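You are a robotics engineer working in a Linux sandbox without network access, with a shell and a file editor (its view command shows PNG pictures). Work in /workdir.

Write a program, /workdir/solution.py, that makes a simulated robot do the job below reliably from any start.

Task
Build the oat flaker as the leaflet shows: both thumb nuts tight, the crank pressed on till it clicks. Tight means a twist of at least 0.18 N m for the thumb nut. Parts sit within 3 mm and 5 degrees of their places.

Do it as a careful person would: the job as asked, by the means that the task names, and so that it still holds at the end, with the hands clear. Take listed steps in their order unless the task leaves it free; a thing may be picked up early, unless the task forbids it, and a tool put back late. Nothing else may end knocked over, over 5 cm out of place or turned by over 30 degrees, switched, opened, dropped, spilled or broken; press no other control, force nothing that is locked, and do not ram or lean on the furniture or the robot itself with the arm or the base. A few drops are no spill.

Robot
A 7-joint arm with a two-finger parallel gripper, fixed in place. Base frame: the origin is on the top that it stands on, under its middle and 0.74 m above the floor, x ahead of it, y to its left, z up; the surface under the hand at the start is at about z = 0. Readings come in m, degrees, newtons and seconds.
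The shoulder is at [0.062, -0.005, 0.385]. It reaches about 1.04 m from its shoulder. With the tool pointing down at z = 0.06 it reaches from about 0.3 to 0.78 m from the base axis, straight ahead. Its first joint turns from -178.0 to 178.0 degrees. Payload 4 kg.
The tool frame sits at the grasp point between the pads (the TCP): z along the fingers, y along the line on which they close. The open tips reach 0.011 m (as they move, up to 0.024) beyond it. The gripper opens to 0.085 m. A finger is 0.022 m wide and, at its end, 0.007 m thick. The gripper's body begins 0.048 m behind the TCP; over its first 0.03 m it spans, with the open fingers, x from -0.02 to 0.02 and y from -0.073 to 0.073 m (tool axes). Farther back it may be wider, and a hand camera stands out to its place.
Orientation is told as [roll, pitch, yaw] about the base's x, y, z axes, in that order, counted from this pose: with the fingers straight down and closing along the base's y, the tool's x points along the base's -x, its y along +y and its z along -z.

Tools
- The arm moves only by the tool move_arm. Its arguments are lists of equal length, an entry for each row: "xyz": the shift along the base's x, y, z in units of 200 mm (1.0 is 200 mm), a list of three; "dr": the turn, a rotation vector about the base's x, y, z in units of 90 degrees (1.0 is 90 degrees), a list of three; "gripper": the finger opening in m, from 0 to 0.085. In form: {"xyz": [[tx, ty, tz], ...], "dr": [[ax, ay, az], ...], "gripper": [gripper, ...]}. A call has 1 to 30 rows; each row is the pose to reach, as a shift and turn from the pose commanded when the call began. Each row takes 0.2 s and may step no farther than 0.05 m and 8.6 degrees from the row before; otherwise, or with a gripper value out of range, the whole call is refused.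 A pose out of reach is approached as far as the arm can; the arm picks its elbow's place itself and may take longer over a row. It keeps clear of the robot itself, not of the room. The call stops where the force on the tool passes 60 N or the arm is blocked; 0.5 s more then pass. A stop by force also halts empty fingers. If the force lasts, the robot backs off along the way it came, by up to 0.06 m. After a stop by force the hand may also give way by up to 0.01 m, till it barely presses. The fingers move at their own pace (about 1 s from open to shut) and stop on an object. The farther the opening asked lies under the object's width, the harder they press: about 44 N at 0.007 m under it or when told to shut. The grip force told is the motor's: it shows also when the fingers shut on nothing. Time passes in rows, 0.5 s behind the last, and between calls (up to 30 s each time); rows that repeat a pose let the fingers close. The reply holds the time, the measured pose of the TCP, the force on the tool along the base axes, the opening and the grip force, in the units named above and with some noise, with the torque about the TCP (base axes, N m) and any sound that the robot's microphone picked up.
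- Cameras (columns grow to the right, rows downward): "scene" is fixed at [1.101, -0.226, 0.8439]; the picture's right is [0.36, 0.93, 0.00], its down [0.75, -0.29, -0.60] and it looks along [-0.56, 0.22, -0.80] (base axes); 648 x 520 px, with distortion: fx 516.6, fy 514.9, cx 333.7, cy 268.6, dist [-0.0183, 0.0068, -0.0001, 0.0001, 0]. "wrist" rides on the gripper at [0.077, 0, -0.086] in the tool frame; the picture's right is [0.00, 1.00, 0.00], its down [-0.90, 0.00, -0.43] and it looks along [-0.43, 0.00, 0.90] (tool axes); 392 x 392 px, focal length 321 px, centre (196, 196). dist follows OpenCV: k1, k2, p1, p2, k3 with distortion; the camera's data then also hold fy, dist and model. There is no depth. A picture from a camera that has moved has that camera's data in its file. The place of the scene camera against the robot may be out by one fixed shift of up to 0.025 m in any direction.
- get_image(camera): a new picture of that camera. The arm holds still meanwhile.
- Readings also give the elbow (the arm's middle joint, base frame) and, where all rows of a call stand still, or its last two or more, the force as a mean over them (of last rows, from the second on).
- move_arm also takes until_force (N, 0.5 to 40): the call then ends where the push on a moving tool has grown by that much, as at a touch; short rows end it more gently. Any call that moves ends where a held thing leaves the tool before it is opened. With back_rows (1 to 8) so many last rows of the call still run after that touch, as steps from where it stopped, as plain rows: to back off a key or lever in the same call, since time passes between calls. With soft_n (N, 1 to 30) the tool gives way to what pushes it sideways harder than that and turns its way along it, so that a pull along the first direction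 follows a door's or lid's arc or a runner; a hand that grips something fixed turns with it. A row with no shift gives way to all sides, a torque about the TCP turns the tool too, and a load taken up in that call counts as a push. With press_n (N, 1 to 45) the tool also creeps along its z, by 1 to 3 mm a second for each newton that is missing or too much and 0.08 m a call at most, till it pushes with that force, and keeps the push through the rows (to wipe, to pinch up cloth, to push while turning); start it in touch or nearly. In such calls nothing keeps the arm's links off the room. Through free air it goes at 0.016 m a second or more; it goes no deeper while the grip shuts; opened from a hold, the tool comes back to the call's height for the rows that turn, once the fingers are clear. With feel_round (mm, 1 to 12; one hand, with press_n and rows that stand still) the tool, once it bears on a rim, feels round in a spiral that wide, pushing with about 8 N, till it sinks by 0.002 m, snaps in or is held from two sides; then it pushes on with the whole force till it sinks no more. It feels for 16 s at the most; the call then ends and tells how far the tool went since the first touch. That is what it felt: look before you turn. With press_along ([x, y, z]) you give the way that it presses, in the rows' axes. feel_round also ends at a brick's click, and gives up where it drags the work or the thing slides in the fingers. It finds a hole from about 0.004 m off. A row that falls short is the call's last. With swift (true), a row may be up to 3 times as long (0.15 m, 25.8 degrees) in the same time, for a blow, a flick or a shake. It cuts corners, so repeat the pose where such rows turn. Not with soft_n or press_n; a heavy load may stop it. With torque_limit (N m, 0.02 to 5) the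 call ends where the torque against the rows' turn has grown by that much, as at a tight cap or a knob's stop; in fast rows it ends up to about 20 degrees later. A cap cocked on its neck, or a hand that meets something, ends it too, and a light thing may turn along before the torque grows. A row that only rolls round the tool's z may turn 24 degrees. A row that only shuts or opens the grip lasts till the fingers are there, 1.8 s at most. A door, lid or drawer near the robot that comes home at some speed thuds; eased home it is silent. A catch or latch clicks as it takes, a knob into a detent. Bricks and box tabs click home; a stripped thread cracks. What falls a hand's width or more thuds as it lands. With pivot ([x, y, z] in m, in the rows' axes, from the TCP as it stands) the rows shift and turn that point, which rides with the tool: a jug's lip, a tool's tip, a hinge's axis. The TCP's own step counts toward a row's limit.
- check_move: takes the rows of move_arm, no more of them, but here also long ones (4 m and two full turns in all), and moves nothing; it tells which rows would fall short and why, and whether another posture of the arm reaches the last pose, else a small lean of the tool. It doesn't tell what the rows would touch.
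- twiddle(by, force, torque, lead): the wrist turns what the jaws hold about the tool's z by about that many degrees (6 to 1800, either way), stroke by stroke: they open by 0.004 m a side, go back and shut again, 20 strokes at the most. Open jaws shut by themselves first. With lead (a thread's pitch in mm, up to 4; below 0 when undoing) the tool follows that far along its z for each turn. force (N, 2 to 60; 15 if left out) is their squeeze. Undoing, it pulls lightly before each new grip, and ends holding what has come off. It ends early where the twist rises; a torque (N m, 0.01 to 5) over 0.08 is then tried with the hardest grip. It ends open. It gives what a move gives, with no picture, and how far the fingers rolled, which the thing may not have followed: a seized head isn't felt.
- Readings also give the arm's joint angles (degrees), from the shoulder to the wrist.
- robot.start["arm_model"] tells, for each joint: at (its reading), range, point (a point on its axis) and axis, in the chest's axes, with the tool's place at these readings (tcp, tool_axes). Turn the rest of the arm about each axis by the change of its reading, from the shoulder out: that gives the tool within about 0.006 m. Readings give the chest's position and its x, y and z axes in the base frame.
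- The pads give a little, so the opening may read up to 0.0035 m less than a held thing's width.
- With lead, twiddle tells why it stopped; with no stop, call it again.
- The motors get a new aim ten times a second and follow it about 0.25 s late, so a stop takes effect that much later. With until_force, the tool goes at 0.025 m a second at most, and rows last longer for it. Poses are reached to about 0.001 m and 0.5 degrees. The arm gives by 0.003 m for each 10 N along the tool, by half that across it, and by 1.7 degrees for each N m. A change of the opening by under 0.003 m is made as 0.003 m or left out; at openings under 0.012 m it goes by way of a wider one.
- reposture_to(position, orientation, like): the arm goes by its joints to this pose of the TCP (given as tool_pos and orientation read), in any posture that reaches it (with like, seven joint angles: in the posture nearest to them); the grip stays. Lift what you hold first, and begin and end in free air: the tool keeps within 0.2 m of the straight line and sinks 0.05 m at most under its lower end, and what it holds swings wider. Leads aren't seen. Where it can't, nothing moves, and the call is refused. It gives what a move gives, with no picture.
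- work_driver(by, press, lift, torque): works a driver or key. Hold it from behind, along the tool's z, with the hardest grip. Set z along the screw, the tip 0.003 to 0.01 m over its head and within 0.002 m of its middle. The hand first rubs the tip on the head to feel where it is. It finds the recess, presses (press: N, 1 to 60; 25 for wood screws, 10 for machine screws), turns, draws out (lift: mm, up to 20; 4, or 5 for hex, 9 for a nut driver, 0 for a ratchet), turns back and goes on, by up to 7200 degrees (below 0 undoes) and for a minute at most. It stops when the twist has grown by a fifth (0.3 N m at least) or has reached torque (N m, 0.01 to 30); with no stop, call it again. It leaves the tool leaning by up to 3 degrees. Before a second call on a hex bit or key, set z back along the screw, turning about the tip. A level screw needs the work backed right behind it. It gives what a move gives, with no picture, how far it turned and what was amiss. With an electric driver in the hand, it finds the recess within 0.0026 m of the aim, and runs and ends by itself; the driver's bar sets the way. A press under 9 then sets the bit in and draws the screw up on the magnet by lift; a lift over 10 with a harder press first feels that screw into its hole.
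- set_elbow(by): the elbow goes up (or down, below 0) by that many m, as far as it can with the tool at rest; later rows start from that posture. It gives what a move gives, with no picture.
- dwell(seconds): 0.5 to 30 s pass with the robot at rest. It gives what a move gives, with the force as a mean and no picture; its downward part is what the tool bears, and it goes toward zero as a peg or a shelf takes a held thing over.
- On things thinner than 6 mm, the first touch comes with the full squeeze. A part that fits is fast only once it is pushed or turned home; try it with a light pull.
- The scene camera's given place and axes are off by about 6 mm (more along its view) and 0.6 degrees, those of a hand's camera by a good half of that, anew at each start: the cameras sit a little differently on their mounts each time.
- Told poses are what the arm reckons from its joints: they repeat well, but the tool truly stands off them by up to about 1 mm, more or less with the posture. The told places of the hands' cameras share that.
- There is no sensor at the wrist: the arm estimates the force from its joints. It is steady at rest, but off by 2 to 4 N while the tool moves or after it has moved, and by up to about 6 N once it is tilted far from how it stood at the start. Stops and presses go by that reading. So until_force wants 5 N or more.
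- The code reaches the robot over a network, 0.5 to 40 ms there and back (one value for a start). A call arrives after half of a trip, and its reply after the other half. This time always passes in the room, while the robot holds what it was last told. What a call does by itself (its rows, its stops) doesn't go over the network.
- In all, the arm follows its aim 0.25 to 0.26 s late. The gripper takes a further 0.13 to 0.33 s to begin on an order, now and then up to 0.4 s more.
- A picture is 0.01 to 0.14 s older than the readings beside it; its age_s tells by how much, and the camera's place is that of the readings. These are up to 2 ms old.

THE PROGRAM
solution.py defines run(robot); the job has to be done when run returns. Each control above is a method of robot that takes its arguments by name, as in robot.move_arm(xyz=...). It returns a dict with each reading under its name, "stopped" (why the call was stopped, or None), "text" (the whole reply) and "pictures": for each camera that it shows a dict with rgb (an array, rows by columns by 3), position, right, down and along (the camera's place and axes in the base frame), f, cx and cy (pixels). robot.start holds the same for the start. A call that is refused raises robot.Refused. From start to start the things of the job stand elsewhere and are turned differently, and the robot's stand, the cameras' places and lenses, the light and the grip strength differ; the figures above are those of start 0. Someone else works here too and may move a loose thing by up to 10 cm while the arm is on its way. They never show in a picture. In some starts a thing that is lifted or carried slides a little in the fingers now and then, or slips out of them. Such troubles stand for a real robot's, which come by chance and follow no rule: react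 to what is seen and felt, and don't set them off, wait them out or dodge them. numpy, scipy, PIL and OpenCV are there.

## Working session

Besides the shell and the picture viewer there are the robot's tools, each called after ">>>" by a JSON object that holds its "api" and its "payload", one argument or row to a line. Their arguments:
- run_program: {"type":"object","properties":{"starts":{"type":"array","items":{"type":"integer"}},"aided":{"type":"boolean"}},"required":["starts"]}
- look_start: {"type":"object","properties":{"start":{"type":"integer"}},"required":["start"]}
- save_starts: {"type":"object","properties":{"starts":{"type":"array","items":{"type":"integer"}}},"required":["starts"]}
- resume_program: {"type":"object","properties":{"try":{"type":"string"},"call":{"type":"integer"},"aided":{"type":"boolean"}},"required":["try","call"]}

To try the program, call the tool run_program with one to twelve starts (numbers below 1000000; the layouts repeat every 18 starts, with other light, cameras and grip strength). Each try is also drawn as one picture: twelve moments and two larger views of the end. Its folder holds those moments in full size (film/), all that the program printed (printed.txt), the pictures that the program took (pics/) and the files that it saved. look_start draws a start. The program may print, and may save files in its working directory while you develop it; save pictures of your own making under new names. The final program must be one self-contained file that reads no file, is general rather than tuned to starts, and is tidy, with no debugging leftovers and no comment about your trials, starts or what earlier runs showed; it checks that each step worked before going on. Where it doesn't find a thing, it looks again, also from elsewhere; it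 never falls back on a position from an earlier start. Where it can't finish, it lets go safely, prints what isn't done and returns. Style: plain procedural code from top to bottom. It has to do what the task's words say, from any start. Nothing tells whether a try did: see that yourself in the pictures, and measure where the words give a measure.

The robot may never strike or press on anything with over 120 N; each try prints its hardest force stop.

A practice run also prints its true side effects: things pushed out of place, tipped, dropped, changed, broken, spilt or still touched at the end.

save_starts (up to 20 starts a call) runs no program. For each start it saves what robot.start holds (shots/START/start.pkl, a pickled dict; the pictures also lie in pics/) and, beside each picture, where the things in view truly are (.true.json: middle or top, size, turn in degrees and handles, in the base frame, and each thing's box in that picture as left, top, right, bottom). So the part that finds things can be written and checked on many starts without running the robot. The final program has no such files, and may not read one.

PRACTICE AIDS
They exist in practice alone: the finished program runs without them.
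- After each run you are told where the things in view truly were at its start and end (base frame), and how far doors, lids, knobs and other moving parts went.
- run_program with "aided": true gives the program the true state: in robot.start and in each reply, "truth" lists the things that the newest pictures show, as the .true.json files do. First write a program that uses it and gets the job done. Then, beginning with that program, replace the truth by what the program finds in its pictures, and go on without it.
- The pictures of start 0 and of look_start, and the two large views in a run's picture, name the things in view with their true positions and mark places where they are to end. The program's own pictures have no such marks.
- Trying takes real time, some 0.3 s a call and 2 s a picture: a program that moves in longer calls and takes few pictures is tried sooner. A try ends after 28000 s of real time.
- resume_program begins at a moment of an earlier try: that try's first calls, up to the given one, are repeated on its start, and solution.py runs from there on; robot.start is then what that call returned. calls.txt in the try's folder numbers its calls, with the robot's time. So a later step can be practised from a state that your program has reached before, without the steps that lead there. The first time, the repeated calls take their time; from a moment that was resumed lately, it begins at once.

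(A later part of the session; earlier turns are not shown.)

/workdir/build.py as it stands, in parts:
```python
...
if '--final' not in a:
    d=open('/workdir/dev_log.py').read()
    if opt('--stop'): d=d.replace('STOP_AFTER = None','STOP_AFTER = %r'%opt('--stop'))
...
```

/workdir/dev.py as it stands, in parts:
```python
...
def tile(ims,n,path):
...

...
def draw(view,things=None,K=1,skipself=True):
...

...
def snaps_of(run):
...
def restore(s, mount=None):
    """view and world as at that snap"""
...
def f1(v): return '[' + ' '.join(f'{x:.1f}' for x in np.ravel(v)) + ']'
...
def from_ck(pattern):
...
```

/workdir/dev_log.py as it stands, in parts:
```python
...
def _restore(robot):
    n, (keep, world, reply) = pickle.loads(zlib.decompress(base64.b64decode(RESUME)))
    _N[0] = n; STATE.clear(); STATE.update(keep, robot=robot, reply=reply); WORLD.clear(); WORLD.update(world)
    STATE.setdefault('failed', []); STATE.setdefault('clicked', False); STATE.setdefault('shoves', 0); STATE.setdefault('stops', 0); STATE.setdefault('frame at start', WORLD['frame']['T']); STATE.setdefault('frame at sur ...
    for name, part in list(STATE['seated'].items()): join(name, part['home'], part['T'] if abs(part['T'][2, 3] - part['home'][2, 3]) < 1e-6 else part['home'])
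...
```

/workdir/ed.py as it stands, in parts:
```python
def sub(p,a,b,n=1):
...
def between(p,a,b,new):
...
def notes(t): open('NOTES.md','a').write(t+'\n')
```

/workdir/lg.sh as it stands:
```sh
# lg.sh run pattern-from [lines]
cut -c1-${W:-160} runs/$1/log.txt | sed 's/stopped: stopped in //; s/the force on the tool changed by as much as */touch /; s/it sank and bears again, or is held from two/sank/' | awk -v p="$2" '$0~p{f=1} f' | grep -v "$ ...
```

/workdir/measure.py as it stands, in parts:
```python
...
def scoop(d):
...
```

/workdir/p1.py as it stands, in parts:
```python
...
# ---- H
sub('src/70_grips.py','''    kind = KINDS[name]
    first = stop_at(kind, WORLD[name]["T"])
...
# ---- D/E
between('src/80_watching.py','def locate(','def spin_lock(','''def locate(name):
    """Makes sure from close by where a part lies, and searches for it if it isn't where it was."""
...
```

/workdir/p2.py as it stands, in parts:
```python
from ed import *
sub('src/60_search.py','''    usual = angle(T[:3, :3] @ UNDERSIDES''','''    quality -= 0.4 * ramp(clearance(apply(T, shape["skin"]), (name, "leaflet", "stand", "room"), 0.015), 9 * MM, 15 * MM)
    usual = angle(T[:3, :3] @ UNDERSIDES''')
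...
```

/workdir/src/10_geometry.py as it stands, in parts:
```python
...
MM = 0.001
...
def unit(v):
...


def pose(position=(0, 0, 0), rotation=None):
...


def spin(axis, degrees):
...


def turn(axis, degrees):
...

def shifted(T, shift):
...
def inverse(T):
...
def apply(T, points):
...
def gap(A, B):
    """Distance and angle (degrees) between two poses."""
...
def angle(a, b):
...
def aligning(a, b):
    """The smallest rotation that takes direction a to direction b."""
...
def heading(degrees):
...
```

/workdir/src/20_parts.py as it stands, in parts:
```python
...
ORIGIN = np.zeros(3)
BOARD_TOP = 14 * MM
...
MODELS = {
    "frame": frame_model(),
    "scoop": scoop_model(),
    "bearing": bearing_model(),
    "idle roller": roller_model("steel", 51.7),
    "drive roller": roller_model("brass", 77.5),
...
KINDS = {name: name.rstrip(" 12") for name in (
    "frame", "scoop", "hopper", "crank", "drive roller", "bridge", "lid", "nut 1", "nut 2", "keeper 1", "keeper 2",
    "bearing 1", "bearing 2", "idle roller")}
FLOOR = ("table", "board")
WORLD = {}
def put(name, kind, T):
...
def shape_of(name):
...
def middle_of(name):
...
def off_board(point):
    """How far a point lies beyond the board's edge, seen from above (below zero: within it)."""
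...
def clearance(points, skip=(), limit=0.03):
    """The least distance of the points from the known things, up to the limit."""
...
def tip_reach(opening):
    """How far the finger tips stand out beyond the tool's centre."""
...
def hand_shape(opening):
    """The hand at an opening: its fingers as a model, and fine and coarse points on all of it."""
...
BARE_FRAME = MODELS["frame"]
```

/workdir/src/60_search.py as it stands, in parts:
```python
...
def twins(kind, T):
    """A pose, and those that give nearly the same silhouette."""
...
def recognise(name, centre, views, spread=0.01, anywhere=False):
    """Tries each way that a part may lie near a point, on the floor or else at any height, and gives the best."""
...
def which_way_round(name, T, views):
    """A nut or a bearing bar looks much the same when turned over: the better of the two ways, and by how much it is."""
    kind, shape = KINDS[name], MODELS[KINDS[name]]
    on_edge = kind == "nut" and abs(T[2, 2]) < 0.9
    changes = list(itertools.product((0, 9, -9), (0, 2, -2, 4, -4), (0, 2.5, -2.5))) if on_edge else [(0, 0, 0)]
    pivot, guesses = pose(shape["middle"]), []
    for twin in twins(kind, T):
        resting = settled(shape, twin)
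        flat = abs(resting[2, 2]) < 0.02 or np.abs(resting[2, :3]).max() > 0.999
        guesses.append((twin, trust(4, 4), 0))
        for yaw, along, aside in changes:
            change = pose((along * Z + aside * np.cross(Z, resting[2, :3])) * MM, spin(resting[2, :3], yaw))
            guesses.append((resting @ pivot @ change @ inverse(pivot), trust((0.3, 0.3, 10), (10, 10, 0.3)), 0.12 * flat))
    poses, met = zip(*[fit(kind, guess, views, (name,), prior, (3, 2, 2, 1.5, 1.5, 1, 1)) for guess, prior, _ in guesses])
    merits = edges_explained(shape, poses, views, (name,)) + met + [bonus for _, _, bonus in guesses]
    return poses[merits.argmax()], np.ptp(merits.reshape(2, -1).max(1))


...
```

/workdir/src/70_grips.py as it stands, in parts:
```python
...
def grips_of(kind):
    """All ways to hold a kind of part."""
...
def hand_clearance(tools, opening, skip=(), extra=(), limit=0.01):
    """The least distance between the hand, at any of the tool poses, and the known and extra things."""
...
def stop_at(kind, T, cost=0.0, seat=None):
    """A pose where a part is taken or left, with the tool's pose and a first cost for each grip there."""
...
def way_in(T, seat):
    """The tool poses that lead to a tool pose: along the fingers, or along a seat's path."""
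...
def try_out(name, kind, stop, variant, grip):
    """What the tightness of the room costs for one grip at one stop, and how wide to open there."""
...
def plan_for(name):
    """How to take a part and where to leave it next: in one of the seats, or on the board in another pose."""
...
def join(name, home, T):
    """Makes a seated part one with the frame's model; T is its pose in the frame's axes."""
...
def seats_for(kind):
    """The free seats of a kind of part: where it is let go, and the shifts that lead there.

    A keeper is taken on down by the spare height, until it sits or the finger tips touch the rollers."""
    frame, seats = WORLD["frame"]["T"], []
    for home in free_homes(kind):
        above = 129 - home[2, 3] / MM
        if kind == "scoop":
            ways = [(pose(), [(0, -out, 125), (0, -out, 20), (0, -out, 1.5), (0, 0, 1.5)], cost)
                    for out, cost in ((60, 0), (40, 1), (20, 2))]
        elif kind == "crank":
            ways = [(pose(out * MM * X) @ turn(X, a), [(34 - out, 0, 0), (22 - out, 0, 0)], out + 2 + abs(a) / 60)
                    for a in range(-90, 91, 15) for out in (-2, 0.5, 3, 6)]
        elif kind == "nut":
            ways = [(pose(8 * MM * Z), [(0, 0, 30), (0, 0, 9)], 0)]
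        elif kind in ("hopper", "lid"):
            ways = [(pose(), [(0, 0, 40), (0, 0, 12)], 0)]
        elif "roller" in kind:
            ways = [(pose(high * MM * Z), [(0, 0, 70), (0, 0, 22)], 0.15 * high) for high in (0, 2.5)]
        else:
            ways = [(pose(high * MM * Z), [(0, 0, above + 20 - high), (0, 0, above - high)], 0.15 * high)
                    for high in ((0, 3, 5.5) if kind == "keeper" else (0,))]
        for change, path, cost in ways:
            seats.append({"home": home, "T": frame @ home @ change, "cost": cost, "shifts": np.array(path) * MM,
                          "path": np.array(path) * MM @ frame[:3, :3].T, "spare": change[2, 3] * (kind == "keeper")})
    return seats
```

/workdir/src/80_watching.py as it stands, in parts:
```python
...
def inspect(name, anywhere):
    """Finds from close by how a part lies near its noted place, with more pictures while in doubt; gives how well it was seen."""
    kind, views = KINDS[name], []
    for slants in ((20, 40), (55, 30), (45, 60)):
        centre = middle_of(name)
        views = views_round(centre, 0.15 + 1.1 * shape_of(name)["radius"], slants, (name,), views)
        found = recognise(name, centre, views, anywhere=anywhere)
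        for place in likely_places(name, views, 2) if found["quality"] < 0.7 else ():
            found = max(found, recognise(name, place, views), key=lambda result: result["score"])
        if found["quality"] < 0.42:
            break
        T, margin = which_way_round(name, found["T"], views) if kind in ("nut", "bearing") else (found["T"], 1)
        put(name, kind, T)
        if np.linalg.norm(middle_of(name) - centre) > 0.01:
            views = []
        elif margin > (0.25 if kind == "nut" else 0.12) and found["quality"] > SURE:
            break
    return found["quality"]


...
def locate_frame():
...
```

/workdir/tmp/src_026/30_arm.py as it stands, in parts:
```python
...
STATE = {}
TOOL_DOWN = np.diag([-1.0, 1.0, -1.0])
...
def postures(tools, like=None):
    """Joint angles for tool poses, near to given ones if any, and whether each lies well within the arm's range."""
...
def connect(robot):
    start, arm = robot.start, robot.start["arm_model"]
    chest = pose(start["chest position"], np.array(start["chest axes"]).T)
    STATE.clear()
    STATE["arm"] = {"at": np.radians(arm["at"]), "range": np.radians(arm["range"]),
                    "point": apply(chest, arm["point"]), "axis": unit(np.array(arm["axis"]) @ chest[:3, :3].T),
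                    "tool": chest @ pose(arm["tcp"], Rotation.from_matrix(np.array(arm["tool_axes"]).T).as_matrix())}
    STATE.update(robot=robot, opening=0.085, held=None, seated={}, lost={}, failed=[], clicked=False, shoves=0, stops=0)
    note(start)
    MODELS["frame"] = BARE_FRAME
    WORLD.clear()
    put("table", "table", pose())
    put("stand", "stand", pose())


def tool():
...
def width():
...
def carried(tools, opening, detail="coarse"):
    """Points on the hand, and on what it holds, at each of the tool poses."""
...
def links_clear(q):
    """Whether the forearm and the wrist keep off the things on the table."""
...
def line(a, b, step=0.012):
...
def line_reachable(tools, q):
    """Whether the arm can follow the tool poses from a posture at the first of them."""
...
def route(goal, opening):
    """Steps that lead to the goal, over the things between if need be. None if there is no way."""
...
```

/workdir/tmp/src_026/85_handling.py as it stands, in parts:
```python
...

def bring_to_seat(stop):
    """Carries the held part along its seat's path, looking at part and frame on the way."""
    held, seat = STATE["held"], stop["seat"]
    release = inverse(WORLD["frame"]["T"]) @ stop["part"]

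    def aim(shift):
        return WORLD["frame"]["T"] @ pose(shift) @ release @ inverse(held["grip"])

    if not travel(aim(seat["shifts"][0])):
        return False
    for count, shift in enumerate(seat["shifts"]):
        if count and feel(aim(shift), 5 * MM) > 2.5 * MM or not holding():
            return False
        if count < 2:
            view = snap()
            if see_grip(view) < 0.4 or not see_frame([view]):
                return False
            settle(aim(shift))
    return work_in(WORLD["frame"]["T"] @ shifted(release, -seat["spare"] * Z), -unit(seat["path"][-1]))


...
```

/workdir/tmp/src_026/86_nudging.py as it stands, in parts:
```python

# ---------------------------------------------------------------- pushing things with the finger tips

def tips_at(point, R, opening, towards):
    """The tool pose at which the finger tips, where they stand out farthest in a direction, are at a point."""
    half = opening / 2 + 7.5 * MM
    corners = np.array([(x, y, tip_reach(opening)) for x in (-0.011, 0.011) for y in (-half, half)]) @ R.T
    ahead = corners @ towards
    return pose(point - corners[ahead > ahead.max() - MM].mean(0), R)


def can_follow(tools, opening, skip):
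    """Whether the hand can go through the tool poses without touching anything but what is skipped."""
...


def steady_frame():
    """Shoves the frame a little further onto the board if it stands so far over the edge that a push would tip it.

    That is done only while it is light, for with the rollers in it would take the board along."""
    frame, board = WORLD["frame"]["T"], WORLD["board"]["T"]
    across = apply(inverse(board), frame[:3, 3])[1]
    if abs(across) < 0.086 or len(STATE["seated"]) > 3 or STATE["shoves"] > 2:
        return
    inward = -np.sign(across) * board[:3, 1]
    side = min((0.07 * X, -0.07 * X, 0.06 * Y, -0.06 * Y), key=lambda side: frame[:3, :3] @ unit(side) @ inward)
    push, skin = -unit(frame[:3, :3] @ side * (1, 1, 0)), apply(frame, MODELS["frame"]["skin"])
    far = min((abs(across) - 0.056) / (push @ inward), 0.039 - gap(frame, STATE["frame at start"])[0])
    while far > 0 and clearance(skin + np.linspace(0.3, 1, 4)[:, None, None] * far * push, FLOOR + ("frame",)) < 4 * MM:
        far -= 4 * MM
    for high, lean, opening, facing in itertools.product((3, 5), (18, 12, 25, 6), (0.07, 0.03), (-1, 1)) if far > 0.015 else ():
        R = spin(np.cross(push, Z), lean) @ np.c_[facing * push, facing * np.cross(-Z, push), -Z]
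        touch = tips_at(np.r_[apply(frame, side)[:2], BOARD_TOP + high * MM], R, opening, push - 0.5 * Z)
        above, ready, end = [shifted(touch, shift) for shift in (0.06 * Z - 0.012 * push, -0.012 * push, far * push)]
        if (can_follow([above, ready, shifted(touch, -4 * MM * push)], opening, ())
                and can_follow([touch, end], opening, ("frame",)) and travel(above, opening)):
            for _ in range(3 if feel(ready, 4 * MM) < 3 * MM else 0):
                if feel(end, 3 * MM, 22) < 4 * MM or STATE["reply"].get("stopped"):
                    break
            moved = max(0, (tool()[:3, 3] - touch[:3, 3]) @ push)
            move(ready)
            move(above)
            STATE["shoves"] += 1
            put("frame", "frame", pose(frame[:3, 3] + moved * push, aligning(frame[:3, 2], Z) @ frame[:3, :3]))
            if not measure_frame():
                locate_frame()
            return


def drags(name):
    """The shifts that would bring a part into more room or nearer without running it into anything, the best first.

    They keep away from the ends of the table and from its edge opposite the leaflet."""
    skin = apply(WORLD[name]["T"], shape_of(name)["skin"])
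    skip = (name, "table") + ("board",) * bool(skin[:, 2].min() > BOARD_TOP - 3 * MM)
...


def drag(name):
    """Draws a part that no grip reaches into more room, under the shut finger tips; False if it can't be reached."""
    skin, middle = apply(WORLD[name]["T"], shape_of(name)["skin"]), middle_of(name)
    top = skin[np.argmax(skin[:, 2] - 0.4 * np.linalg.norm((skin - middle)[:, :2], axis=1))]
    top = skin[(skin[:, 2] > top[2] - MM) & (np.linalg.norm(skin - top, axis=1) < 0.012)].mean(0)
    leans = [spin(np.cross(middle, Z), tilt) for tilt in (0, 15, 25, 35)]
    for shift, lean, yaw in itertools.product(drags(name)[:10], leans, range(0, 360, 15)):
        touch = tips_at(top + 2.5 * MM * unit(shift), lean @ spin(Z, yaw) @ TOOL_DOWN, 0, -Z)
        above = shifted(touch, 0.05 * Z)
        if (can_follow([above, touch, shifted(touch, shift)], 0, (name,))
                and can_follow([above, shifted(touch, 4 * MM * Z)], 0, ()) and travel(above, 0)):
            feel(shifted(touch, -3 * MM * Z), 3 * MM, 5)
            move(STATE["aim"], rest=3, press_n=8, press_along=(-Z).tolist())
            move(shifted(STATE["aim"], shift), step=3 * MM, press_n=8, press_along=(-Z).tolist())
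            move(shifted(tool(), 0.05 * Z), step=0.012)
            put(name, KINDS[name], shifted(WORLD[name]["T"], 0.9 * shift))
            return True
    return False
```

```bash
cd /workdir && grep "plan .* None" runs/026_*/log.txt | cut -c1-100 | awk '{print}' | head -30; cat > t36.py <<'EOF'
"""why no plan?"""
exec(open('dev.py').read())
import sys,re,collections
def world_at(run,n,name):
    from_ck(sorted(glob.glob(f'runs/{run}/ck_*'))[0])
    S=[s for s in snaps_of(run) if s['n']>n]; restore(S[0]) if S and name in S[0]['world'] and False else restore([s for s in snaps_of(run) if s['n']<=n][-1])
    STATE['held']=None
if __name__=='__main__':
  for run,n,name in eval(sys.argv[1]):
    world_at(run,n,name); kind=KINDS[name]; T=WORLD[name]['T']
    print(run,name,f1(1e3*middle_of(name)),'board',f1(1e3*apply(inverse(WORLD['board']['T']),middle_of(name))),'up',f1(10*T[2,:3]),'x',f1(10*T[:3,0]),'y',f1(10*T[:3,1]),'shoulder',f1(1e3*STATE['arm']['point'][1]))
    st=stop_at(kind,T); ok=np.argwhere(np.isfinite(st['costs'])); print(' reachable',len(ok))
    good=[]
    for v,g in ok:
        c,o=try_out(name,kind,st,v,g)
        if np.isfinite(c): good.append((round(c+st['costs'][v,g],1),int(v),int(g),round(angle(st['tools'][v,g][:3,2],-Z))))
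    print(' good',len(good),sorted(good)[:8]); p=plan_for(name); print(' plan',p and (p['cost'],p['transfers']))
EOF
```

```text
runs/026_start41/log.txt:133s #60   plan scoop None 1s
runs/026_start41/log.txt:554s #307   plan keeper 2 None 2s
runs/026_start41/log.txt:597s #323   plan keeper 2 None 2s
runs/026_start42/log.txt:402s #224   plan keeper 1 None 3s
runs/026_start48/log.txt:192s #90   plan bearing 1 None 1s
runs/026_start48/log.txt:202s #94   plan bearing 1 None 1s
runs/026_start48/log.txt:213s #98   plan bearing 1 None 1s
runs/026_start48/log.txt:224s #102   plan bearing 1 None 1s
runs/026_start48/log.txt:234s #106   plan bearing 1 None 1s
runs/026_start48/log.txt:245s #110   plan bearing 1 None 2s
runs/026_start48/log.txt:256s #114   plan bearing 1 None 1s
runs/026_start48/log.txt:266s #118   plan bearing 1 None 1s
runs/026_start48/log.txt:277s #122   plan bearing 1 None 1s
runs/026_start49/log.txt:383s #220   plan keeper 2 None 3s
runs/026_start52/log.txt:890s #425   plan nut 2 None 3s
runs/026_start52/log.txt:908s #431   plan nut 2 None 3s
```

```bash
cd /workdir && python t36.py "[('026_start41',60,'scoop'),('026_start41',307,'keeper 2'),('026_start41',323,'keeper 2'),('026_start42',224,'keeper 1'),('026_start48',90,'bearing 1'),('026_start49',220,'keeper 2'),('026_start52',425,'nut 2'),('026_start52',431,'nut 2')]"; W=170 V="get_image\|let_go\|feel left [01]\|moved" bash lg.sh 026_start48 "INSTALL bearing 1" 40 | head -50
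```

```text
026_start41 scoop [470.3 -81.5 31.6] board [-379.9 -70.2 31.6] up [0.0 0.0 10.0] x [8.7 -5.0 0.0] y [5.0 8.7 0.0] shoulder [65.4 0.1 384.8]
 reachable 207
 good 169 [(np.float64(0.0), 0, 131, 0), (np.float64(0.0), 0, 132, 0), (np.float64(0.0), 0, 133, 0), (np.float64(0.0), 0, 134, 0), (np.float64(0.0), 0, 135, 0), (np.float64(0.0), 0, 136, 0), (np.float64(0.0), 0, 214, 0), (np.float64(0.0), 0, 215, 0)]
 plan (np.float64(4.668299204737354), 1)
026_start41 keeper 2 [397.9 747.7 8.0] board [449.2 3.4 8.0] up [-10.0 -0.0 0.0] x [-0.0 -0.0 -10.0] y [10.0 0.1 -0.0] shoulder [65.4 0.1 384.8]
 reachable 0
 good 0 []
 plan None
026_start41 keeper 2 [273.8 746.3 8.0] board [447.7 127.5 8.0] up [-10.0 -0.0 -0.0] x [0.0 -0.0 -10.0] y [-10.0 -0.1 -0.0] shoulder [65.4 0.1 384.8]
 reachable 0
 good 0 []
 plan None
026_start42 keeper 1 [746.2 -424.0 19.9] board [295.7 -127.1 19.9] up [-1.0 2.6 9.6] x [9.3 -3.4 -1.0] y [3.6 9.0 2.6] shoulder [62.2 -4.9 384.8]
 reachable 308
 good 0 []
 plan None
026_start48 bearing 1 [177.2 27.6 8.4] board [332.5 151.5 8.4] up [10.0 0.0 0.0] x [0.0 -0.0 10.0] y [-8.7 5.0 0.0] shoulder [59.1 -5.3 385.0]
 reachable 16
 good 4 [(np.float64(1.7), 0, 439, 30), (np.float64(1.7), 0, 440, 30), (np.float64(1.7), 1, 475, 30), (np.float64(1.7), 1, 476, 30)]
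 plan (np.float64(18.14967277115444), 2)
026_start49 keeper 2 [628.8 -319.5 7.1] board [-269.1 129.2 7.1] up [-0.2 -0.0 10.0] x [7.0 7.1 -0.2] y [-7.1 7.0 -0.0] shoulder [63.9 -3.7 385.0]
 reachable 138
 good 0 []
 plan None
026_start52 nut 2 [862.2 445.8 4.0] board [415.1 166.8 4.1] up [-0.3 -0.7 10.0] x [7.3 -6.8 -0.3] y [6.8 7.3 -0.7] shoulder [61.6 -5.1 384.7]
 reachable 0
 good 0 []
 plan None
026_start52 nut 2 [862.0 445.1 6.8] board [414.8 166.0 6.9] up [0.0 0.0 -10.0] x [-7.6 -6.5 0.0] y [-6.5 7.6 0.0] shoulder [61.6 -5.1 384.7]
 reachable 19
 good 5 [(np.float64(1.3), 7, 177, 45), (np.float64(1.4), 6, 177, 45), (np.float64(1.6), 8, 177, 45), (np.float64(2.9), 8, 173, 45), (np.float64(3.0), 5, 178, 60)]
 plan (np.float64(27.85332676108684), 4)
152s #72 INSTALL bearing 1
158s #76    recognise bearing 1 q=0.84 ('[175.6 28.2 8.5]', 'up [10.0 0.0 0.0]')
158s #76    way round margin 0.27 views 2 turned 0 up [10.0 0.0 -0.0]
158s #76   locate bearing 1 True turn[13.6 -9.5 0.0] shift[1.5 2.5 2.5] ERR[0.6 0.2 0.3] tilt 90/90
158s #76   plan bearing 1 cost 18.2 x2 w21 G[-20.4 11.8 10.5] dir[8.7 -5.0 0.0] tilts 30,60 open 29 5s
178s #84    move_arm row 5: the held thing left the tool; the commanded  F [-2.3, 0.0, -1.0] w 0.0 {}
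182s #86   take bearing 1 False w 0.0288 F 0.1
192s #90    recognise bearing 1 q=0.85 ('[178.3 31.6 8.4]', 'up [10.0 0.0 -0.0]')
192s #90    way round margin 0.29 views 2 turned 0 up [10.0 0.0 -0.0]
192s #90   locate bearing 1 True turn[0.1 -0.1 -0.3] shift[1.2 3.9 -0.2] ERR[1.3 -0.4 0.2] tilt 90/90
192s #90   plan bearing 1 None 1s
192s #90   drag False
202s #94    recognise bearing 1 q=0.82 ('[178.3 31.7 8.3]', 'up [10.0 0.0 -0.0]')
202s #94    way round margin 0.28 views 2 turned 0 up [10.0 0.0 -0.0]
202s #94   locate bearing 1 True turn[0.0 0.1 -0.1] shift[0.0 0.1 0.0] ERR[1.3 -0.4 0.2] tilt 90/90
202s #94   plan bearing 1 None 1s
202s #94   drag False
213s #98    recognise bearing 1 q=0.84 ('[178.6 31.8 8.3]', 'up [10.0 0.0 -0.0]')
213s #98    way round margin 0.29 views 2 turned 0 up [10.0 -0.0 -0.0]
213s #98   locate bearing 1 True turn[-0.1 -0.1 0.0] shift[0.3 0.1 -0.0] ERR[1.6 -0.3 0.2] tilt 90/90
213s #98   plan bearing 1 None 1s
213s #98   drag False
224s #102    recognise bearing 1 q=0.84 ('[178.5 31.8 8.3]', 'up [10.0 0.0 -0.0]')
224s #102    way round margin 0.29 views 2 turned 0 up [10.0 0.0 -0.0]
224s #102   locate bearing 1 True turn[0.1 0.2 -0.1] shift[-0.1 0.1 -0.0] ERR[1.5 -0.2 0.1] tilt 90/90
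224s #102   plan bearing 1 None 1s
224s #102   drag False
234s #106    recognise bearing 1 q=0.82 ('[178.5 31.6 8.3]', 'up [10.0 0.0 -0.0]')
234s #106    way round margin 0.27 views 2 turned 0 up [10.0 0.0 -0.0]
234s #106   locate bearing 1 True turn[-0.1 -0.1 0.1] shift[-0.0 -0.2 0.1] ERR[1.5 -0.4 0.2] tilt 90/90
234s #106   plan bearing 1 None 1s
234s #106   drag False
245s #110    recognise bearing 1 q=0.84 ('[178.4 31.6 8.3]', 'up [10.0 0.0 -0.0]')
245s #110    way round margin 0.29 views 2 turned 0 up [10.0 0.0 -0.0]
245s #110   locate bearing 1 True turn[-0.0 -0.0 0.0] shift[-0.1 0.0 0.0] ERR[1.4 -0.4 0.2] tilt 90/90
245s #110   plan bearing 1 None 2s
245s #110   drag False
256s #114    recognise bearing 1 q=0.83 ('[178.4 31.7 8.3]', 'up [10.0 0.0 -0.0]')
256s #114    way round margin 0.29 views 2 turned 0 up [10.0 0.0 -0.0]
256s #114   locate bearing 1 True turn[0.0 -0.0 -0.1] shift[0.0 0.2 -0.0] ERR[1.4 -0.3 0.1] tilt 90/90
```

```bash
cd /workdir && cat > t36.py <<'EOF'
"""why no plan?"""
exec(open('dev.py').read())
import sys,re,collections
def world_at(run,n,name):
    from_ck(sorted(glob.glob(f'runs/{run}/ck_*'))[0])
    S=[s for s in snaps_of(run) if s['n']<=n]
    views=[restore(s) for s in S[-2:]]; STATE['held']=None
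    found=recognise(name,middle_of(name),views,anywhere=False); T=found['T']
    if KINDS[name] in ('nut','bearing'): T=which_way_round(name,T,views)[0]
    put(name,KINDS[name],T); return views
def why(name,kind,stop,variant,grip):
    T, across, seat = stop["tools"][variant, grip], grips_of(kind)["width"][grip], stop["seat"]
    pts=apply(T, hand_shape(across + 6 * MM)["fine"])
    if clearance(pts, (name,), 2 * MM) < MM:
        return 'hits '+','.join(n for n in WORLD if n!=name and clearance(pts,[m for m in WORLD if m!=n],2*MM)<MM)
    ins, outs = way_in(T, seat), way_in(T, None)
    ways = ins, outs, [T, shifted(T, 0.07 * Z)], [outs[0], shifted(outs[0], 0.07 * Z)]
    paths = [np.concatenate([line(a, b, 0.02) for a, b in zip(way, way[1:])]) for way in ways]
    q, ok = postures(ins[0])
    if not ok[0]: return 'approach unreachable'
    for k,p in enumerate(paths):
        qq,ok=postures(p,q[0])
        if not ok.all(): return f'path {k} unreachable'
        if not links_clear(qq): return f'path {k} links'
    return 'good' if np.isfinite(try_out(name,kind,stop,variant,grip)[0]) else 'room'
if __name__=='__main__':
  for run,n,name in eval(sys.argv[1]):
    views=world_at(run,n,name); kind=KINDS[name]; T=WORLD[name]['T']
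    print(run,name,f1(1e3*middle_of(name)),'board',f1(1e3*apply(inverse(WORLD['board']['T']),middle_of(name))),'up',f1(10*T[2,:3]),'x',f1(10*T[:3,0]),'y',f1(10*T[:3,1]))
    st=stop_at(kind,T); ok=np.argwhere(np.isfinite(st['costs'])); print(' reachable',len(ok),collections.Counter(why(name,kind,st,v,g) for v,g in ok))
    p=plan_for(name); print(' plan',p and (p['cost'],p['transfers']))
    tile([draw(v,K=2) for v in views],2,f'tmp/v_{run}.png')
EOF
python t36.py "[('026_start41',60,'scoop'),('026_start42',224,'keeper 1'),('026_start48',90,'bearing 1'),('026_start49',220,'keeper 2'),('026_start52',431,'nut 2')]"; W=170 V="get_image\|let_go\|feel left [01]\|moved" bash lg.sh 026_start41 "INSTALL scoop" 40 | head -40
```

```text
026_start41 scoop [473.3 -83.6 32.2] board [-381.9 -73.2 32.1] up [0.0 -0.0 -10.0] x [-8.6 5.1 0.0] y [5.1 8.6 -0.0]
 reachable 0 Counter()
 plan None
026_start42 keeper 1 [745.5 -421.0 18.6] board [295.0 -124.1 18.5] up [-0.9 2.5 9.6] x [9.3 -3.5 -0.9] y [3.6 9.0 2.5]
 reachable 292 Counter({'hits table,board,frame': 122, "hits table,board,lid,drive roller's cradle": 90, "hits table,board,drive roller's cradle": 36, 'hits table,board': 28, 'hits table,board,lid': 14, "hits table,board,lid,crank,drive roller's cradle": 2})
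 plan None
026_start48 bearing 1 [178.3 31.6 8.2] board [334.5 147.9 8.2] up [10.0 0.0 -0.0] x [-0.0 -0.0 10.0] y [-8.7 5.0 0.0]
 reachable 16 Counter({'hits board': 12, 'path 2 unreachable': 2, 'hits board,lid': 2})
 plan None
026_start49 keeper 2 [629.9 -317.9 9.1] board [-268.8 127.3 9.1] up [-0.0 0.0 10.0] x [7.0 7.1 -0.0] y [-7.1 7.0 0.0]
 reachable 172 Counter({'hits board': 172})
 plan None
026_start52 nut 2 [862.4 444.8 6.9] board [415.3 165.8 7.0] up [-0.0 0.0 -10.0] x [7.6 -6.5 -0.0] y [-6.5 -7.6 0.0]
 reachable 20 Counter({'hits board': 11, 'hits table,board': 6, 'good': 3})
 plan (np.float64(27.883162675879568), 4)
42s #24 INSTALL scoop
70s #28    recognise scoop q=0.98 ('[428.3 -90.8 32.3]', 'up [0.0 0.0 10.0]')
70s #28   locate scoop True turn[1.9 1.2 0.5] shift[-1.1 0.7 -0.3] ERR[0.3 -0.8 0.3] tilt 0/0
70s #28   plan scoop cost 5.0 x1 w2 G[0.0 -41.6 54.2] dir[0.0 0.0 -10.0] tilts 0,0 open 16 1s
90s #37    grip q=0.85 turn[-0.0 -0.0 0.0] shift[-0.8 0.2 0.0] ERR[-0.2 0.3 -0.1] tilt 0/0
90s #37   take scoop True w 0.0027 F 21.6
99s #40    grip q=0.94 turn[-0.1 -0.2 0.1] shift[-0.0 0.2 0.0] ERR[-0.7 0.5 -0.3] tilt 0/1
99s #40    frame True turn[0.0 0.0 -0.1] shift[-0.1 0.5 0.0] ERR[1.1 0.5 -0.6] tilt 0/0
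106s #44    grip q=0.28 turn[0.0 0.0 0.0] shift[0.0 0.0 0.0] ERR[-0.2 3.4 20.8] tilt 0/35
106s #44   bring_to_seat False
114s #47    grip q=0.88 turn[1.5 1.9 -0.7] shift[-0.0 -0.8 1.8] ERR[-1.3 0.2 2.3] tilt 2/4
121s #52   set_down True
121s #52   put_aside None
127s #56    frame True turn[0.0 -0.0 0.1] shift[-0.9 -0.5 -0.0] ERR[0.6 0.3 -1.0] tilt 0/0
127s #56   locate_frame None
133s #60    recognise scoop q=0.98 ('[473.3 -83.6 32.2]', 'up [0.0 -0.0 -10.0]')
133s #60   locate scoop True turn[-90.3 -155.5 -0.1] shift[3.0 -2.1 36.5] ERR[0.3 -0.6 0.2] tilt 180/0
133s #60   plan scoop None 1s
144s #63    move_arm row 18: touch F [-0.4, -0.2, 2.9] w 0.0 {}
148s #63    feel left 2.0 F [-0.4 -0.2 2.9]
148s #64    move_arm stopped: None F [-1.0, -0.6, 8.3] w 0.0 {}
150s #65    move_arm stopped: None F [-1.2, -0.9, 1.8] w 0.0 {}
153s #66   drag True
158s #70    recognise scoop q=1.00 ('[444.1 -63.3 32.1]', 'up [0.0 -0.0 10.0]')
163s #74    recognise scoop q=0.94 ('[444.1 -63.8 32.1]', 'up [-0.0 -0.0 10.0]')
163s #74   locate scoop True turn[-90.1 -155.7 0.2] shift[-42.1 32.6 -36.1] ERR[-0.9 0.2 0.1] tilt 0/0
163s #74   plan scoop cost 6.1 x1 w2 G[-3.4 -41.6 55.9] dir[-2.6 0.0 -9.7] tilts 15,15 open 16 1s
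179s #83    grip q=0.87 turn[-0.0 -0.1 0.0] shift[-2.0 0.2 0.1] ERR[-0.6 -0.3 0.5] tilt 0/0
179s #83   take scoop True w 0.0027 F 21.7
182s #85    grip q=0.86 turn[-0.0 -0.1 0.0] shift[0.1 0.2 0.0] ERR[-0.3 0.8 0.7] tilt 0/0
182s #85    frame True turn[0.0 0.0 -1.2] shift[1.6 1.4 0.0] ERR[1.6 -0.4 -1.0] tilt 0/0
188s #89    grip q=0.23 turn[0.0 0.0 0.0] shift[0.0 0.0 0.0] ERR[2.5 4.0 20.2] tilt 0/33
188s #89   bring_to_seat False
197s #92    grip q=0.75 turn[0.1 5.4 -0.2] shift[2.8 -0.1 2.2] ERR[-1.7 0.4 2.9] tilt 6/10
203s #97   set_down True
203s #97   put_aside None
209s #101    frame True turn[0.0 -0.0 1.2] shift[-1.4 -1.3 -0.0] ERR[0.5 0.1 -1.0] tilt 0/0
209s #101   locate_frame None
216s #105    recognise scoop q=0.95 ('[474.9 -84.2 32.9]', 'up [-0.0 0.0 10.0]')
216s #105   locate scoop True turn[-0.3 0.1 -1.1] shift[4.2 -3.0 -0.2] ERR[-0.1 -1.2 0.9] tilt 0/0
```

```bash
cd /workdir && cat > p3.py <<'EOF'
from ed import *
# ---- B
between('src/86_nudging.py','def steady_frame(','def drags(','''def steady_frame():
    """Lifts the bare frame a little further onto the board if it stands so far over the edge that a push would tip it."""
    frame, board = WORLD["frame"]["T"], WORLD["board"]["T"]
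    across = apply(inverse(board), frame[:3, 3])[1]
    if abs(across) < 0.084 or STATE["seated"] or STATE["frame lifts"] > 1:
        return
    inward = -np.sign(across) * board[:3, 1]
    level = pose((*frame[:2, 3], BOARD_TOP), aligning(frame[:3, 2], Z) @ frame[:3, :3])
    skin = apply(level, BARE_FRAME["skin"])
    far = min(abs(across) - 0.05, 0.039 - gap(frame, STATE["frame at start"])[0])
    while far > 0 and clearance(skin + np.linspace(0.3, 1, 4)[:, None, None] * far * inward, FLOOR + ("frame",)) < 4 * MM:
        far -= 2 * MM
    walls = sorted([(0.042 * X, 55 * MM, 0.0216), (-0.042 * X, 55 * MM, 0.0216), (0.044 * Y, 32 * MM, 0.0118)],
                   key=lambda wall: frame[:3, :3] @ wall[0] @ inward)
    for (wall, low, thick), lean, facing in itertools.product(walls, (0, 15, -15), (1, -1)) if far > 0.012 else ():
        closing, opening = facing * unit(wall), thick + 0.014
        G = pose(wall + low * Z, spin(closing, lean) @ np.c_[np.cross(Z, closing), closing, -Z]) @ pose(-tip_reach(thick) * Z)
        grip, end = frame @ G, shifted(level, far * inward) @ G
        raised, over = shifted(level, 7 * MM * Z) @ G, shifted(end, 7 * MM * Z)
        if (can_follow([shifted(grip, 0.085 * Z), grip], opening, ())
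                and can_follow([grip, raised, over, end, shifted(end, 0.085 * Z)], opening, ("frame",))
                and travel(shifted(grip, 0.085 * Z), opening)):
            STATE["frame lifts"] += 1
            if feel(grip, 4 * MM, 8) < 3 * MM:
                fingers(0)
                if abs(width() - thick) < 4 * MM and move(raised, step=2 * MM):
                    feel(over, 3 * MM, 10)
                    level[:2, 3] = (tool() @ inverse(G))[:2, 3]
                    put("frame", "frame", level)
                    feel(shifted(level, -MM * Z) @ G, 1.5 * MM, 12)
                fingers(opening)
            move(shifted(tool(), 0.085 * Z), step=0.012)
            if not measure_frame():
                locate_frame()
            return


''')
sub('src/30_arm.py','''clicked=False, shoves=0, stops=0)''','''clicked=False, stops=0)
    STATE["frame lifts"] = 0''')
sub('src/86_nudging.py','pushing things with the finger tips','moving things into a better place')
# ---- C
between('src/86_nudging.py','def tips_at(','def can_follow(','''def tips_at(point, R):
    """The tool pose at which the lowest side of the shut finger tips is at a point."""
    corners = np.array([(x, y, tip_reach(0)) for x in (-0.011, 0.011) for y in (-0.0075, 0.0075)]) @ R.T
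    return pose(point - corners[corners[:, 2] < corners[:, 2].min() + MM].mean(0), R)


''')
between('src/86_nudging.py','def drag(name)',None,'''def drag(name):
    """Draws a part that no grip reaches into more room, under the shut finger tips; False if it can't be reached.

    They press with their flat end or with a level edge, and beside the part's holes, in which a corner could stick."""
    T, skin = WORLD[name]["T"], apply(WORLD[name]["T"], shape_of(name)["skin"])
    aside = T[:3, :3] @ {"keeper": 0.018 * Y, "bearing": 0.026 * Y, "bridge": 0.027 * X}.get(KINDS[name], ORIGIN)
    aim = middle_of(name) + aside * np.copysign(abs(T[2, 2]) > 0.7, aside[2])
    top = skin[np.argmax(skin[:, 2] - 0.6 * np.linalg.norm((skin - aim)[:, :2], axis=1))]
    top = skin[(np.abs(skin[:, 2] - top[2]) < 2 * MM) & (np.linalg.norm(skin - top, axis=1) < 0.01)].mean(0)
    touches = np.array([tips_at(top, spin(heading(a), tilt) @ spin(Z, a + yaw) @ TOOL_DOWN) for tilt in (0, 15, 25, 35, 45, 55)
                        for a in range(0, 360, 15) for yaw in ((0, 90, 180, 270) if tilt else (0,))])
    touches = [touch for touch in touches[postures(touches)[1]] if hand_clearance(shifted(touch, 4 * MM * Z), 0) > 1.5 * MM]
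    for shift, touch in itertools.product(drags(name)[:10], touches[::1 + len(touches) // 100]):
        touch = shifted(touch, 2.5 * MM * unit(shift))
        above = shifted(touch, 0.04 * Z)
        if (can_follow([above, touch, shifted(touch, shift), shifted(above, shift)], 0, (name,))
                and can_follow([above, shifted(touch, 4 * MM * Z)], 0, ()) and travel(above, 0)):
            feel(shifted(touch, -3 * MM * Z), 3 * MM, 5)
            move(STATE["aim"], rest=3, press_n=8, press_along=(-Z).tolist())
            move(shifted(STATE["aim"], shift), step=3 * MM, press_n=8, press_along=(-Z).tolist())
            move(shifted(tool(), 0.04 * Z), step=0.012)
            put(name, KINDS[name], shifted(T, 0.9 * shift))
            return True
    return False
''')
sub('src/70_grips.py','''    ways = ins, outs, [T, shifted(T, 0.07 * Z)], [outs[0], shifted(outs[0], 0.07 * Z)]''',
'''    rise = (0.07 if seat else 0.042) * Z
    ways = ins, outs, [T, shifted(T, rise)], [outs[0], shifted(outs[0], rise)]''')
# ---- scoop
sub('src/70_grips.py','''            ways = [(pose(), [(0, -out, 125), (0, -out, 20), (0, -out, 1.5), (0, 0, 1.5)], cost)
                    for out, cost in ((60, 0), (40, 1), (20, 2))]''','''            ways = [(pose(), [(0, -out, high), (0, -out, 20), (0, -out, 1.5), (0, 0, 1.5)], cost)
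                    for out, high, cost in ((93, 70, 0), (60, 125, 3), (40, 125, 3.5), (20, 125, 4))]''')
sub('src/60_search.py','''    """A nut or a bearing bar looks much the same when turned over:''','''    """Some parts look much the same when turned over:''')
sub('src/60_search.py','''    for twin in twins(kind, T):
        resting''','''    for twin in (T, T @ pivot @ turn(Y, 180) @ inverse(pivot)):
        resting''')
sub('src/80_watching.py','if kind in ("nut", "bearing") else (found["T"], 1)','if kind in ("nut", "bearing", "scoop") else (found["T"], 1)')
# ---- A
sub('src/85_handling.py','''def bring_to_seat(stop):''','''def carry(goal):
    """Takes the held part to a pose at the frame. It stays low over the board for as long as it can, lest it fall far."""
    middle = apply(STATE["held"]["grip"], MODELS[STATE["held"]["kind"]]["middle"])
    bottom, stops = carried(goal, width())[..., 2].min(), STATE["stops"]
    ways = []
    for a, far, high in itertools.product(range(0, 360, 30), (0, 0.04, 0.08, 0.12, 0.16), (0.04, 0.075)):
        beside = shifted(goal, far * heading(a))
        low = shifted(beside, min(0, high - bottom) * Z)
        at = apply(low, middle)
        cost = 0.5 * np.linalg.norm(at - apply(tool(), middle)) + far + 2 * high + 2 * max(0, off_board(at) + 0.05)
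        ways += [(cost, low, beside)] * (far > 0 or a == 0)
    for _, low, beside in sorted(ways, key=lambda way: way[0]):
        tools = np.concatenate([line(low, beside), line(beside, goal)])
        if clearance(carried(low, width()), limit=0.016) > 0.015 and clearance(carried(tools, width()), limit=0.012) > 0.01:
            (q,), (fits,) = postures(low)
            if fits and line_reachable(tools, q) and travel(low):
                return travel(beside) and travel(goal)
            if STATE["stops"] > stops:
                return False
    return travel(goal)


def bring_to_seat(stop):''')
sub('src/85_handling.py','''    if not travel(aim(seat["shifts"][0])):''','''    if not carry(aim(seat["shifts"][0])):''')
sub('dev_log.py',"STATE.setdefault('shoves', 0)","STATE.setdefault('frame lifts', 0)")
notes('implemented A carry(), B steady_frame by grip, C drag level edges; scoop enters from the front (out=93), scoop in which_way_round; judge penalises mid-air; t36.py = why no plan')
EOF
python p3.py
cat > t17.py <<'EOF'
exec(open('dev.py').read())
def travel(goal,opening=None):
    r=route(goal,opening); print('  travel',f1(1e3*goal[:3,3]),'z',f1(10*goal[:3,2]),'x',f1(10*goal[:3,0]),opening,r is not None)
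    if r: at(goal,opening)
    return r is not None
def move(goal,*a,**k): print('  move',f1(1e3*(goal[:3,3]-tool()[:3,3])),k.get('press_n','')); at(goal,width()); return True
def feel(goal,*a): move(goal); return 0
def fingers(w): STATE['reply']['width']=w or width()-0.014
def measure_frame(): return True
for r in ('026_start38','026_start40','026_start42','026_start52','025_start2','025_start6','025_start16'):
    from_ck(f'runs/{r}/ck_*scoop.pkl'); STATE['frame lifts']=0; STATE.setdefault('frame at start',WORLD['frame']['T']); t0=time.time()
    F=inverse(WORLD['board']['T'])@WORLD['frame']['T']
    print(r,f1(1e3*F[:3,3]),'x',f1(10*F[:3,0])); steady_frame()
    F=inverse(WORLD['board']['T'])@WORLD['frame']['T']; print('  ->',f1(1e3*F[:3,3]),'in frame',f1(1e3*apply(inverse(WORLD['frame']['T']),tool()[:3,3])),time.time()-t0)
EOF
python t17.py
```

```text
026_start38 [1.2 -102.3 13.1] x [-4.6 8.9 0.5]
  travel [610.4 -0.6 175.6] z [-0.4 -0.4 -10.0] x [9.5 -3.0 -0.2] 0.0356 True
  move [0.0 0.0 -85.0] 
  move [-2.8 -2.9 9.9] 
  move [-27.6 -27.5 -0.0] 
  move [0.0 -0.0 -8.0] 
  move [0.0 0.0 85.0] 
  -> [1.2 -63.3 14.0] in frame [-42.0 0.0 163.5] 0.15419697761535645
026_start40 [-19.4 -101.5 13.1] x [-2.6 9.7 0.3]
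  travel [627.6 -2.1 176.3] z [-0.2 0.2 -10.0] x [5.0 8.7 0.1] 0.0356 True
  move [0.0 0.0 -85.0] 
  move [-1.7 1.7 9.2] 
  move [-27.6 27.6 0.0] 
  move [0.0 0.0 -8.0] 
  move [0.0 0.0 85.0] 
  -> [-19.4 -62.5 14.0] in frame [-42.0 0.0 163.5] 0.07568955421447754
026_start42 [36.6 -103.2 12.9] x [-0.2 -10.0 -0.3]
  travel [486.0 -447.4 176.2] z [-0.0 0.3 -10.0] x [10.0 -0.2 -0.0] 0.0356 True
  move [0.0 0.0 -85.0] 
  move [-0.0 2.2 9.3] 
  move [-0.0 39.0 -0.0] 
  move [-0.0 0.0 -8.0] 
  move [0.0 0.0 85.0] 
  -> [36.6 -64.2 14.0] in frame [42.0 0.0 163.5] 0.07558703422546387
026_start52 [-14.9 94.9 13.2] x [-1.9 9.8 -0.3]
  travel [422.2 436.1 176.4] z [-0.0 -0.3 -10.0] x [-9.8 -1.7 0.1] 0.0356 True
  move [0.0 0.0 -85.0] 
  move [-0.2 -2.3 9.1] 
  move [-0.5 -39.0 -0.0] 
  move [0.0 0.0 -8.0] 
  move [0.0 0.0 85.0] 
  -> [-14.9 55.9 14.0] in frame [42.0 0.0 163.5] 0.07396245002746582
025_start2 [0.9 -102.5 12.8] x [-4.6 8.9 0.4]
  travel [609.5 -0.9 175.4] z [-0.3 -0.4 -10.0] x [9.5 -3.0 -0.2] 0.0356 True
  move [0.0 0.0 -85.0] 
  move [-2.7 -2.8 10.1] 
  move [-27.6 -27.6 0.0] 
  move [0.0 0.0 -8.0] 
  move [0.0 0.0 85.0] 
  -> [0.9 -63.5 14.0] in frame [-42.0 0.0 163.5] 0.12530136108398438
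025_start6 [37.2 -103.5 13.3] x [-0.2 -10.0 -0.3]
  travel [485.7 -448.0 176.6] z [-0.0 0.3 -10.0] x [10.0 -0.2 -0.0] 0.0356 True
  move [0.0 0.0 -85.0] 
  move [-0.0 2.2 8.9] 
  move [-0.0 39.0 -0.0] 
  move [0.0 -0.0 -8.0] 
  move [0.0 0.0 85.0] 
  -> [37.2 -64.5 14.0] in frame [42.0 0.0 163.5] 0.07245492935180664
025_start16 [-15.0 95.1 12.9] x [-1.9 9.8 -0.3]
  travel [423.5 435.7 176.1] z [-0.0 -0.3 -10.0] x [-9.8 -1.7 0.1] 0.0356 True
  move [0.0 0.0 -85.0] 
  move [-0.1 -2.4 9.4] 
  move [-0.5 -39.0 -0.0] 
  move [0.0 0.0 -8.0] 
  move [0.0 0.0 85.0] 
  -> [-15.0 56.1 14.0] in frame [42.0 0.0 163.5] 0.07462263107299805
```

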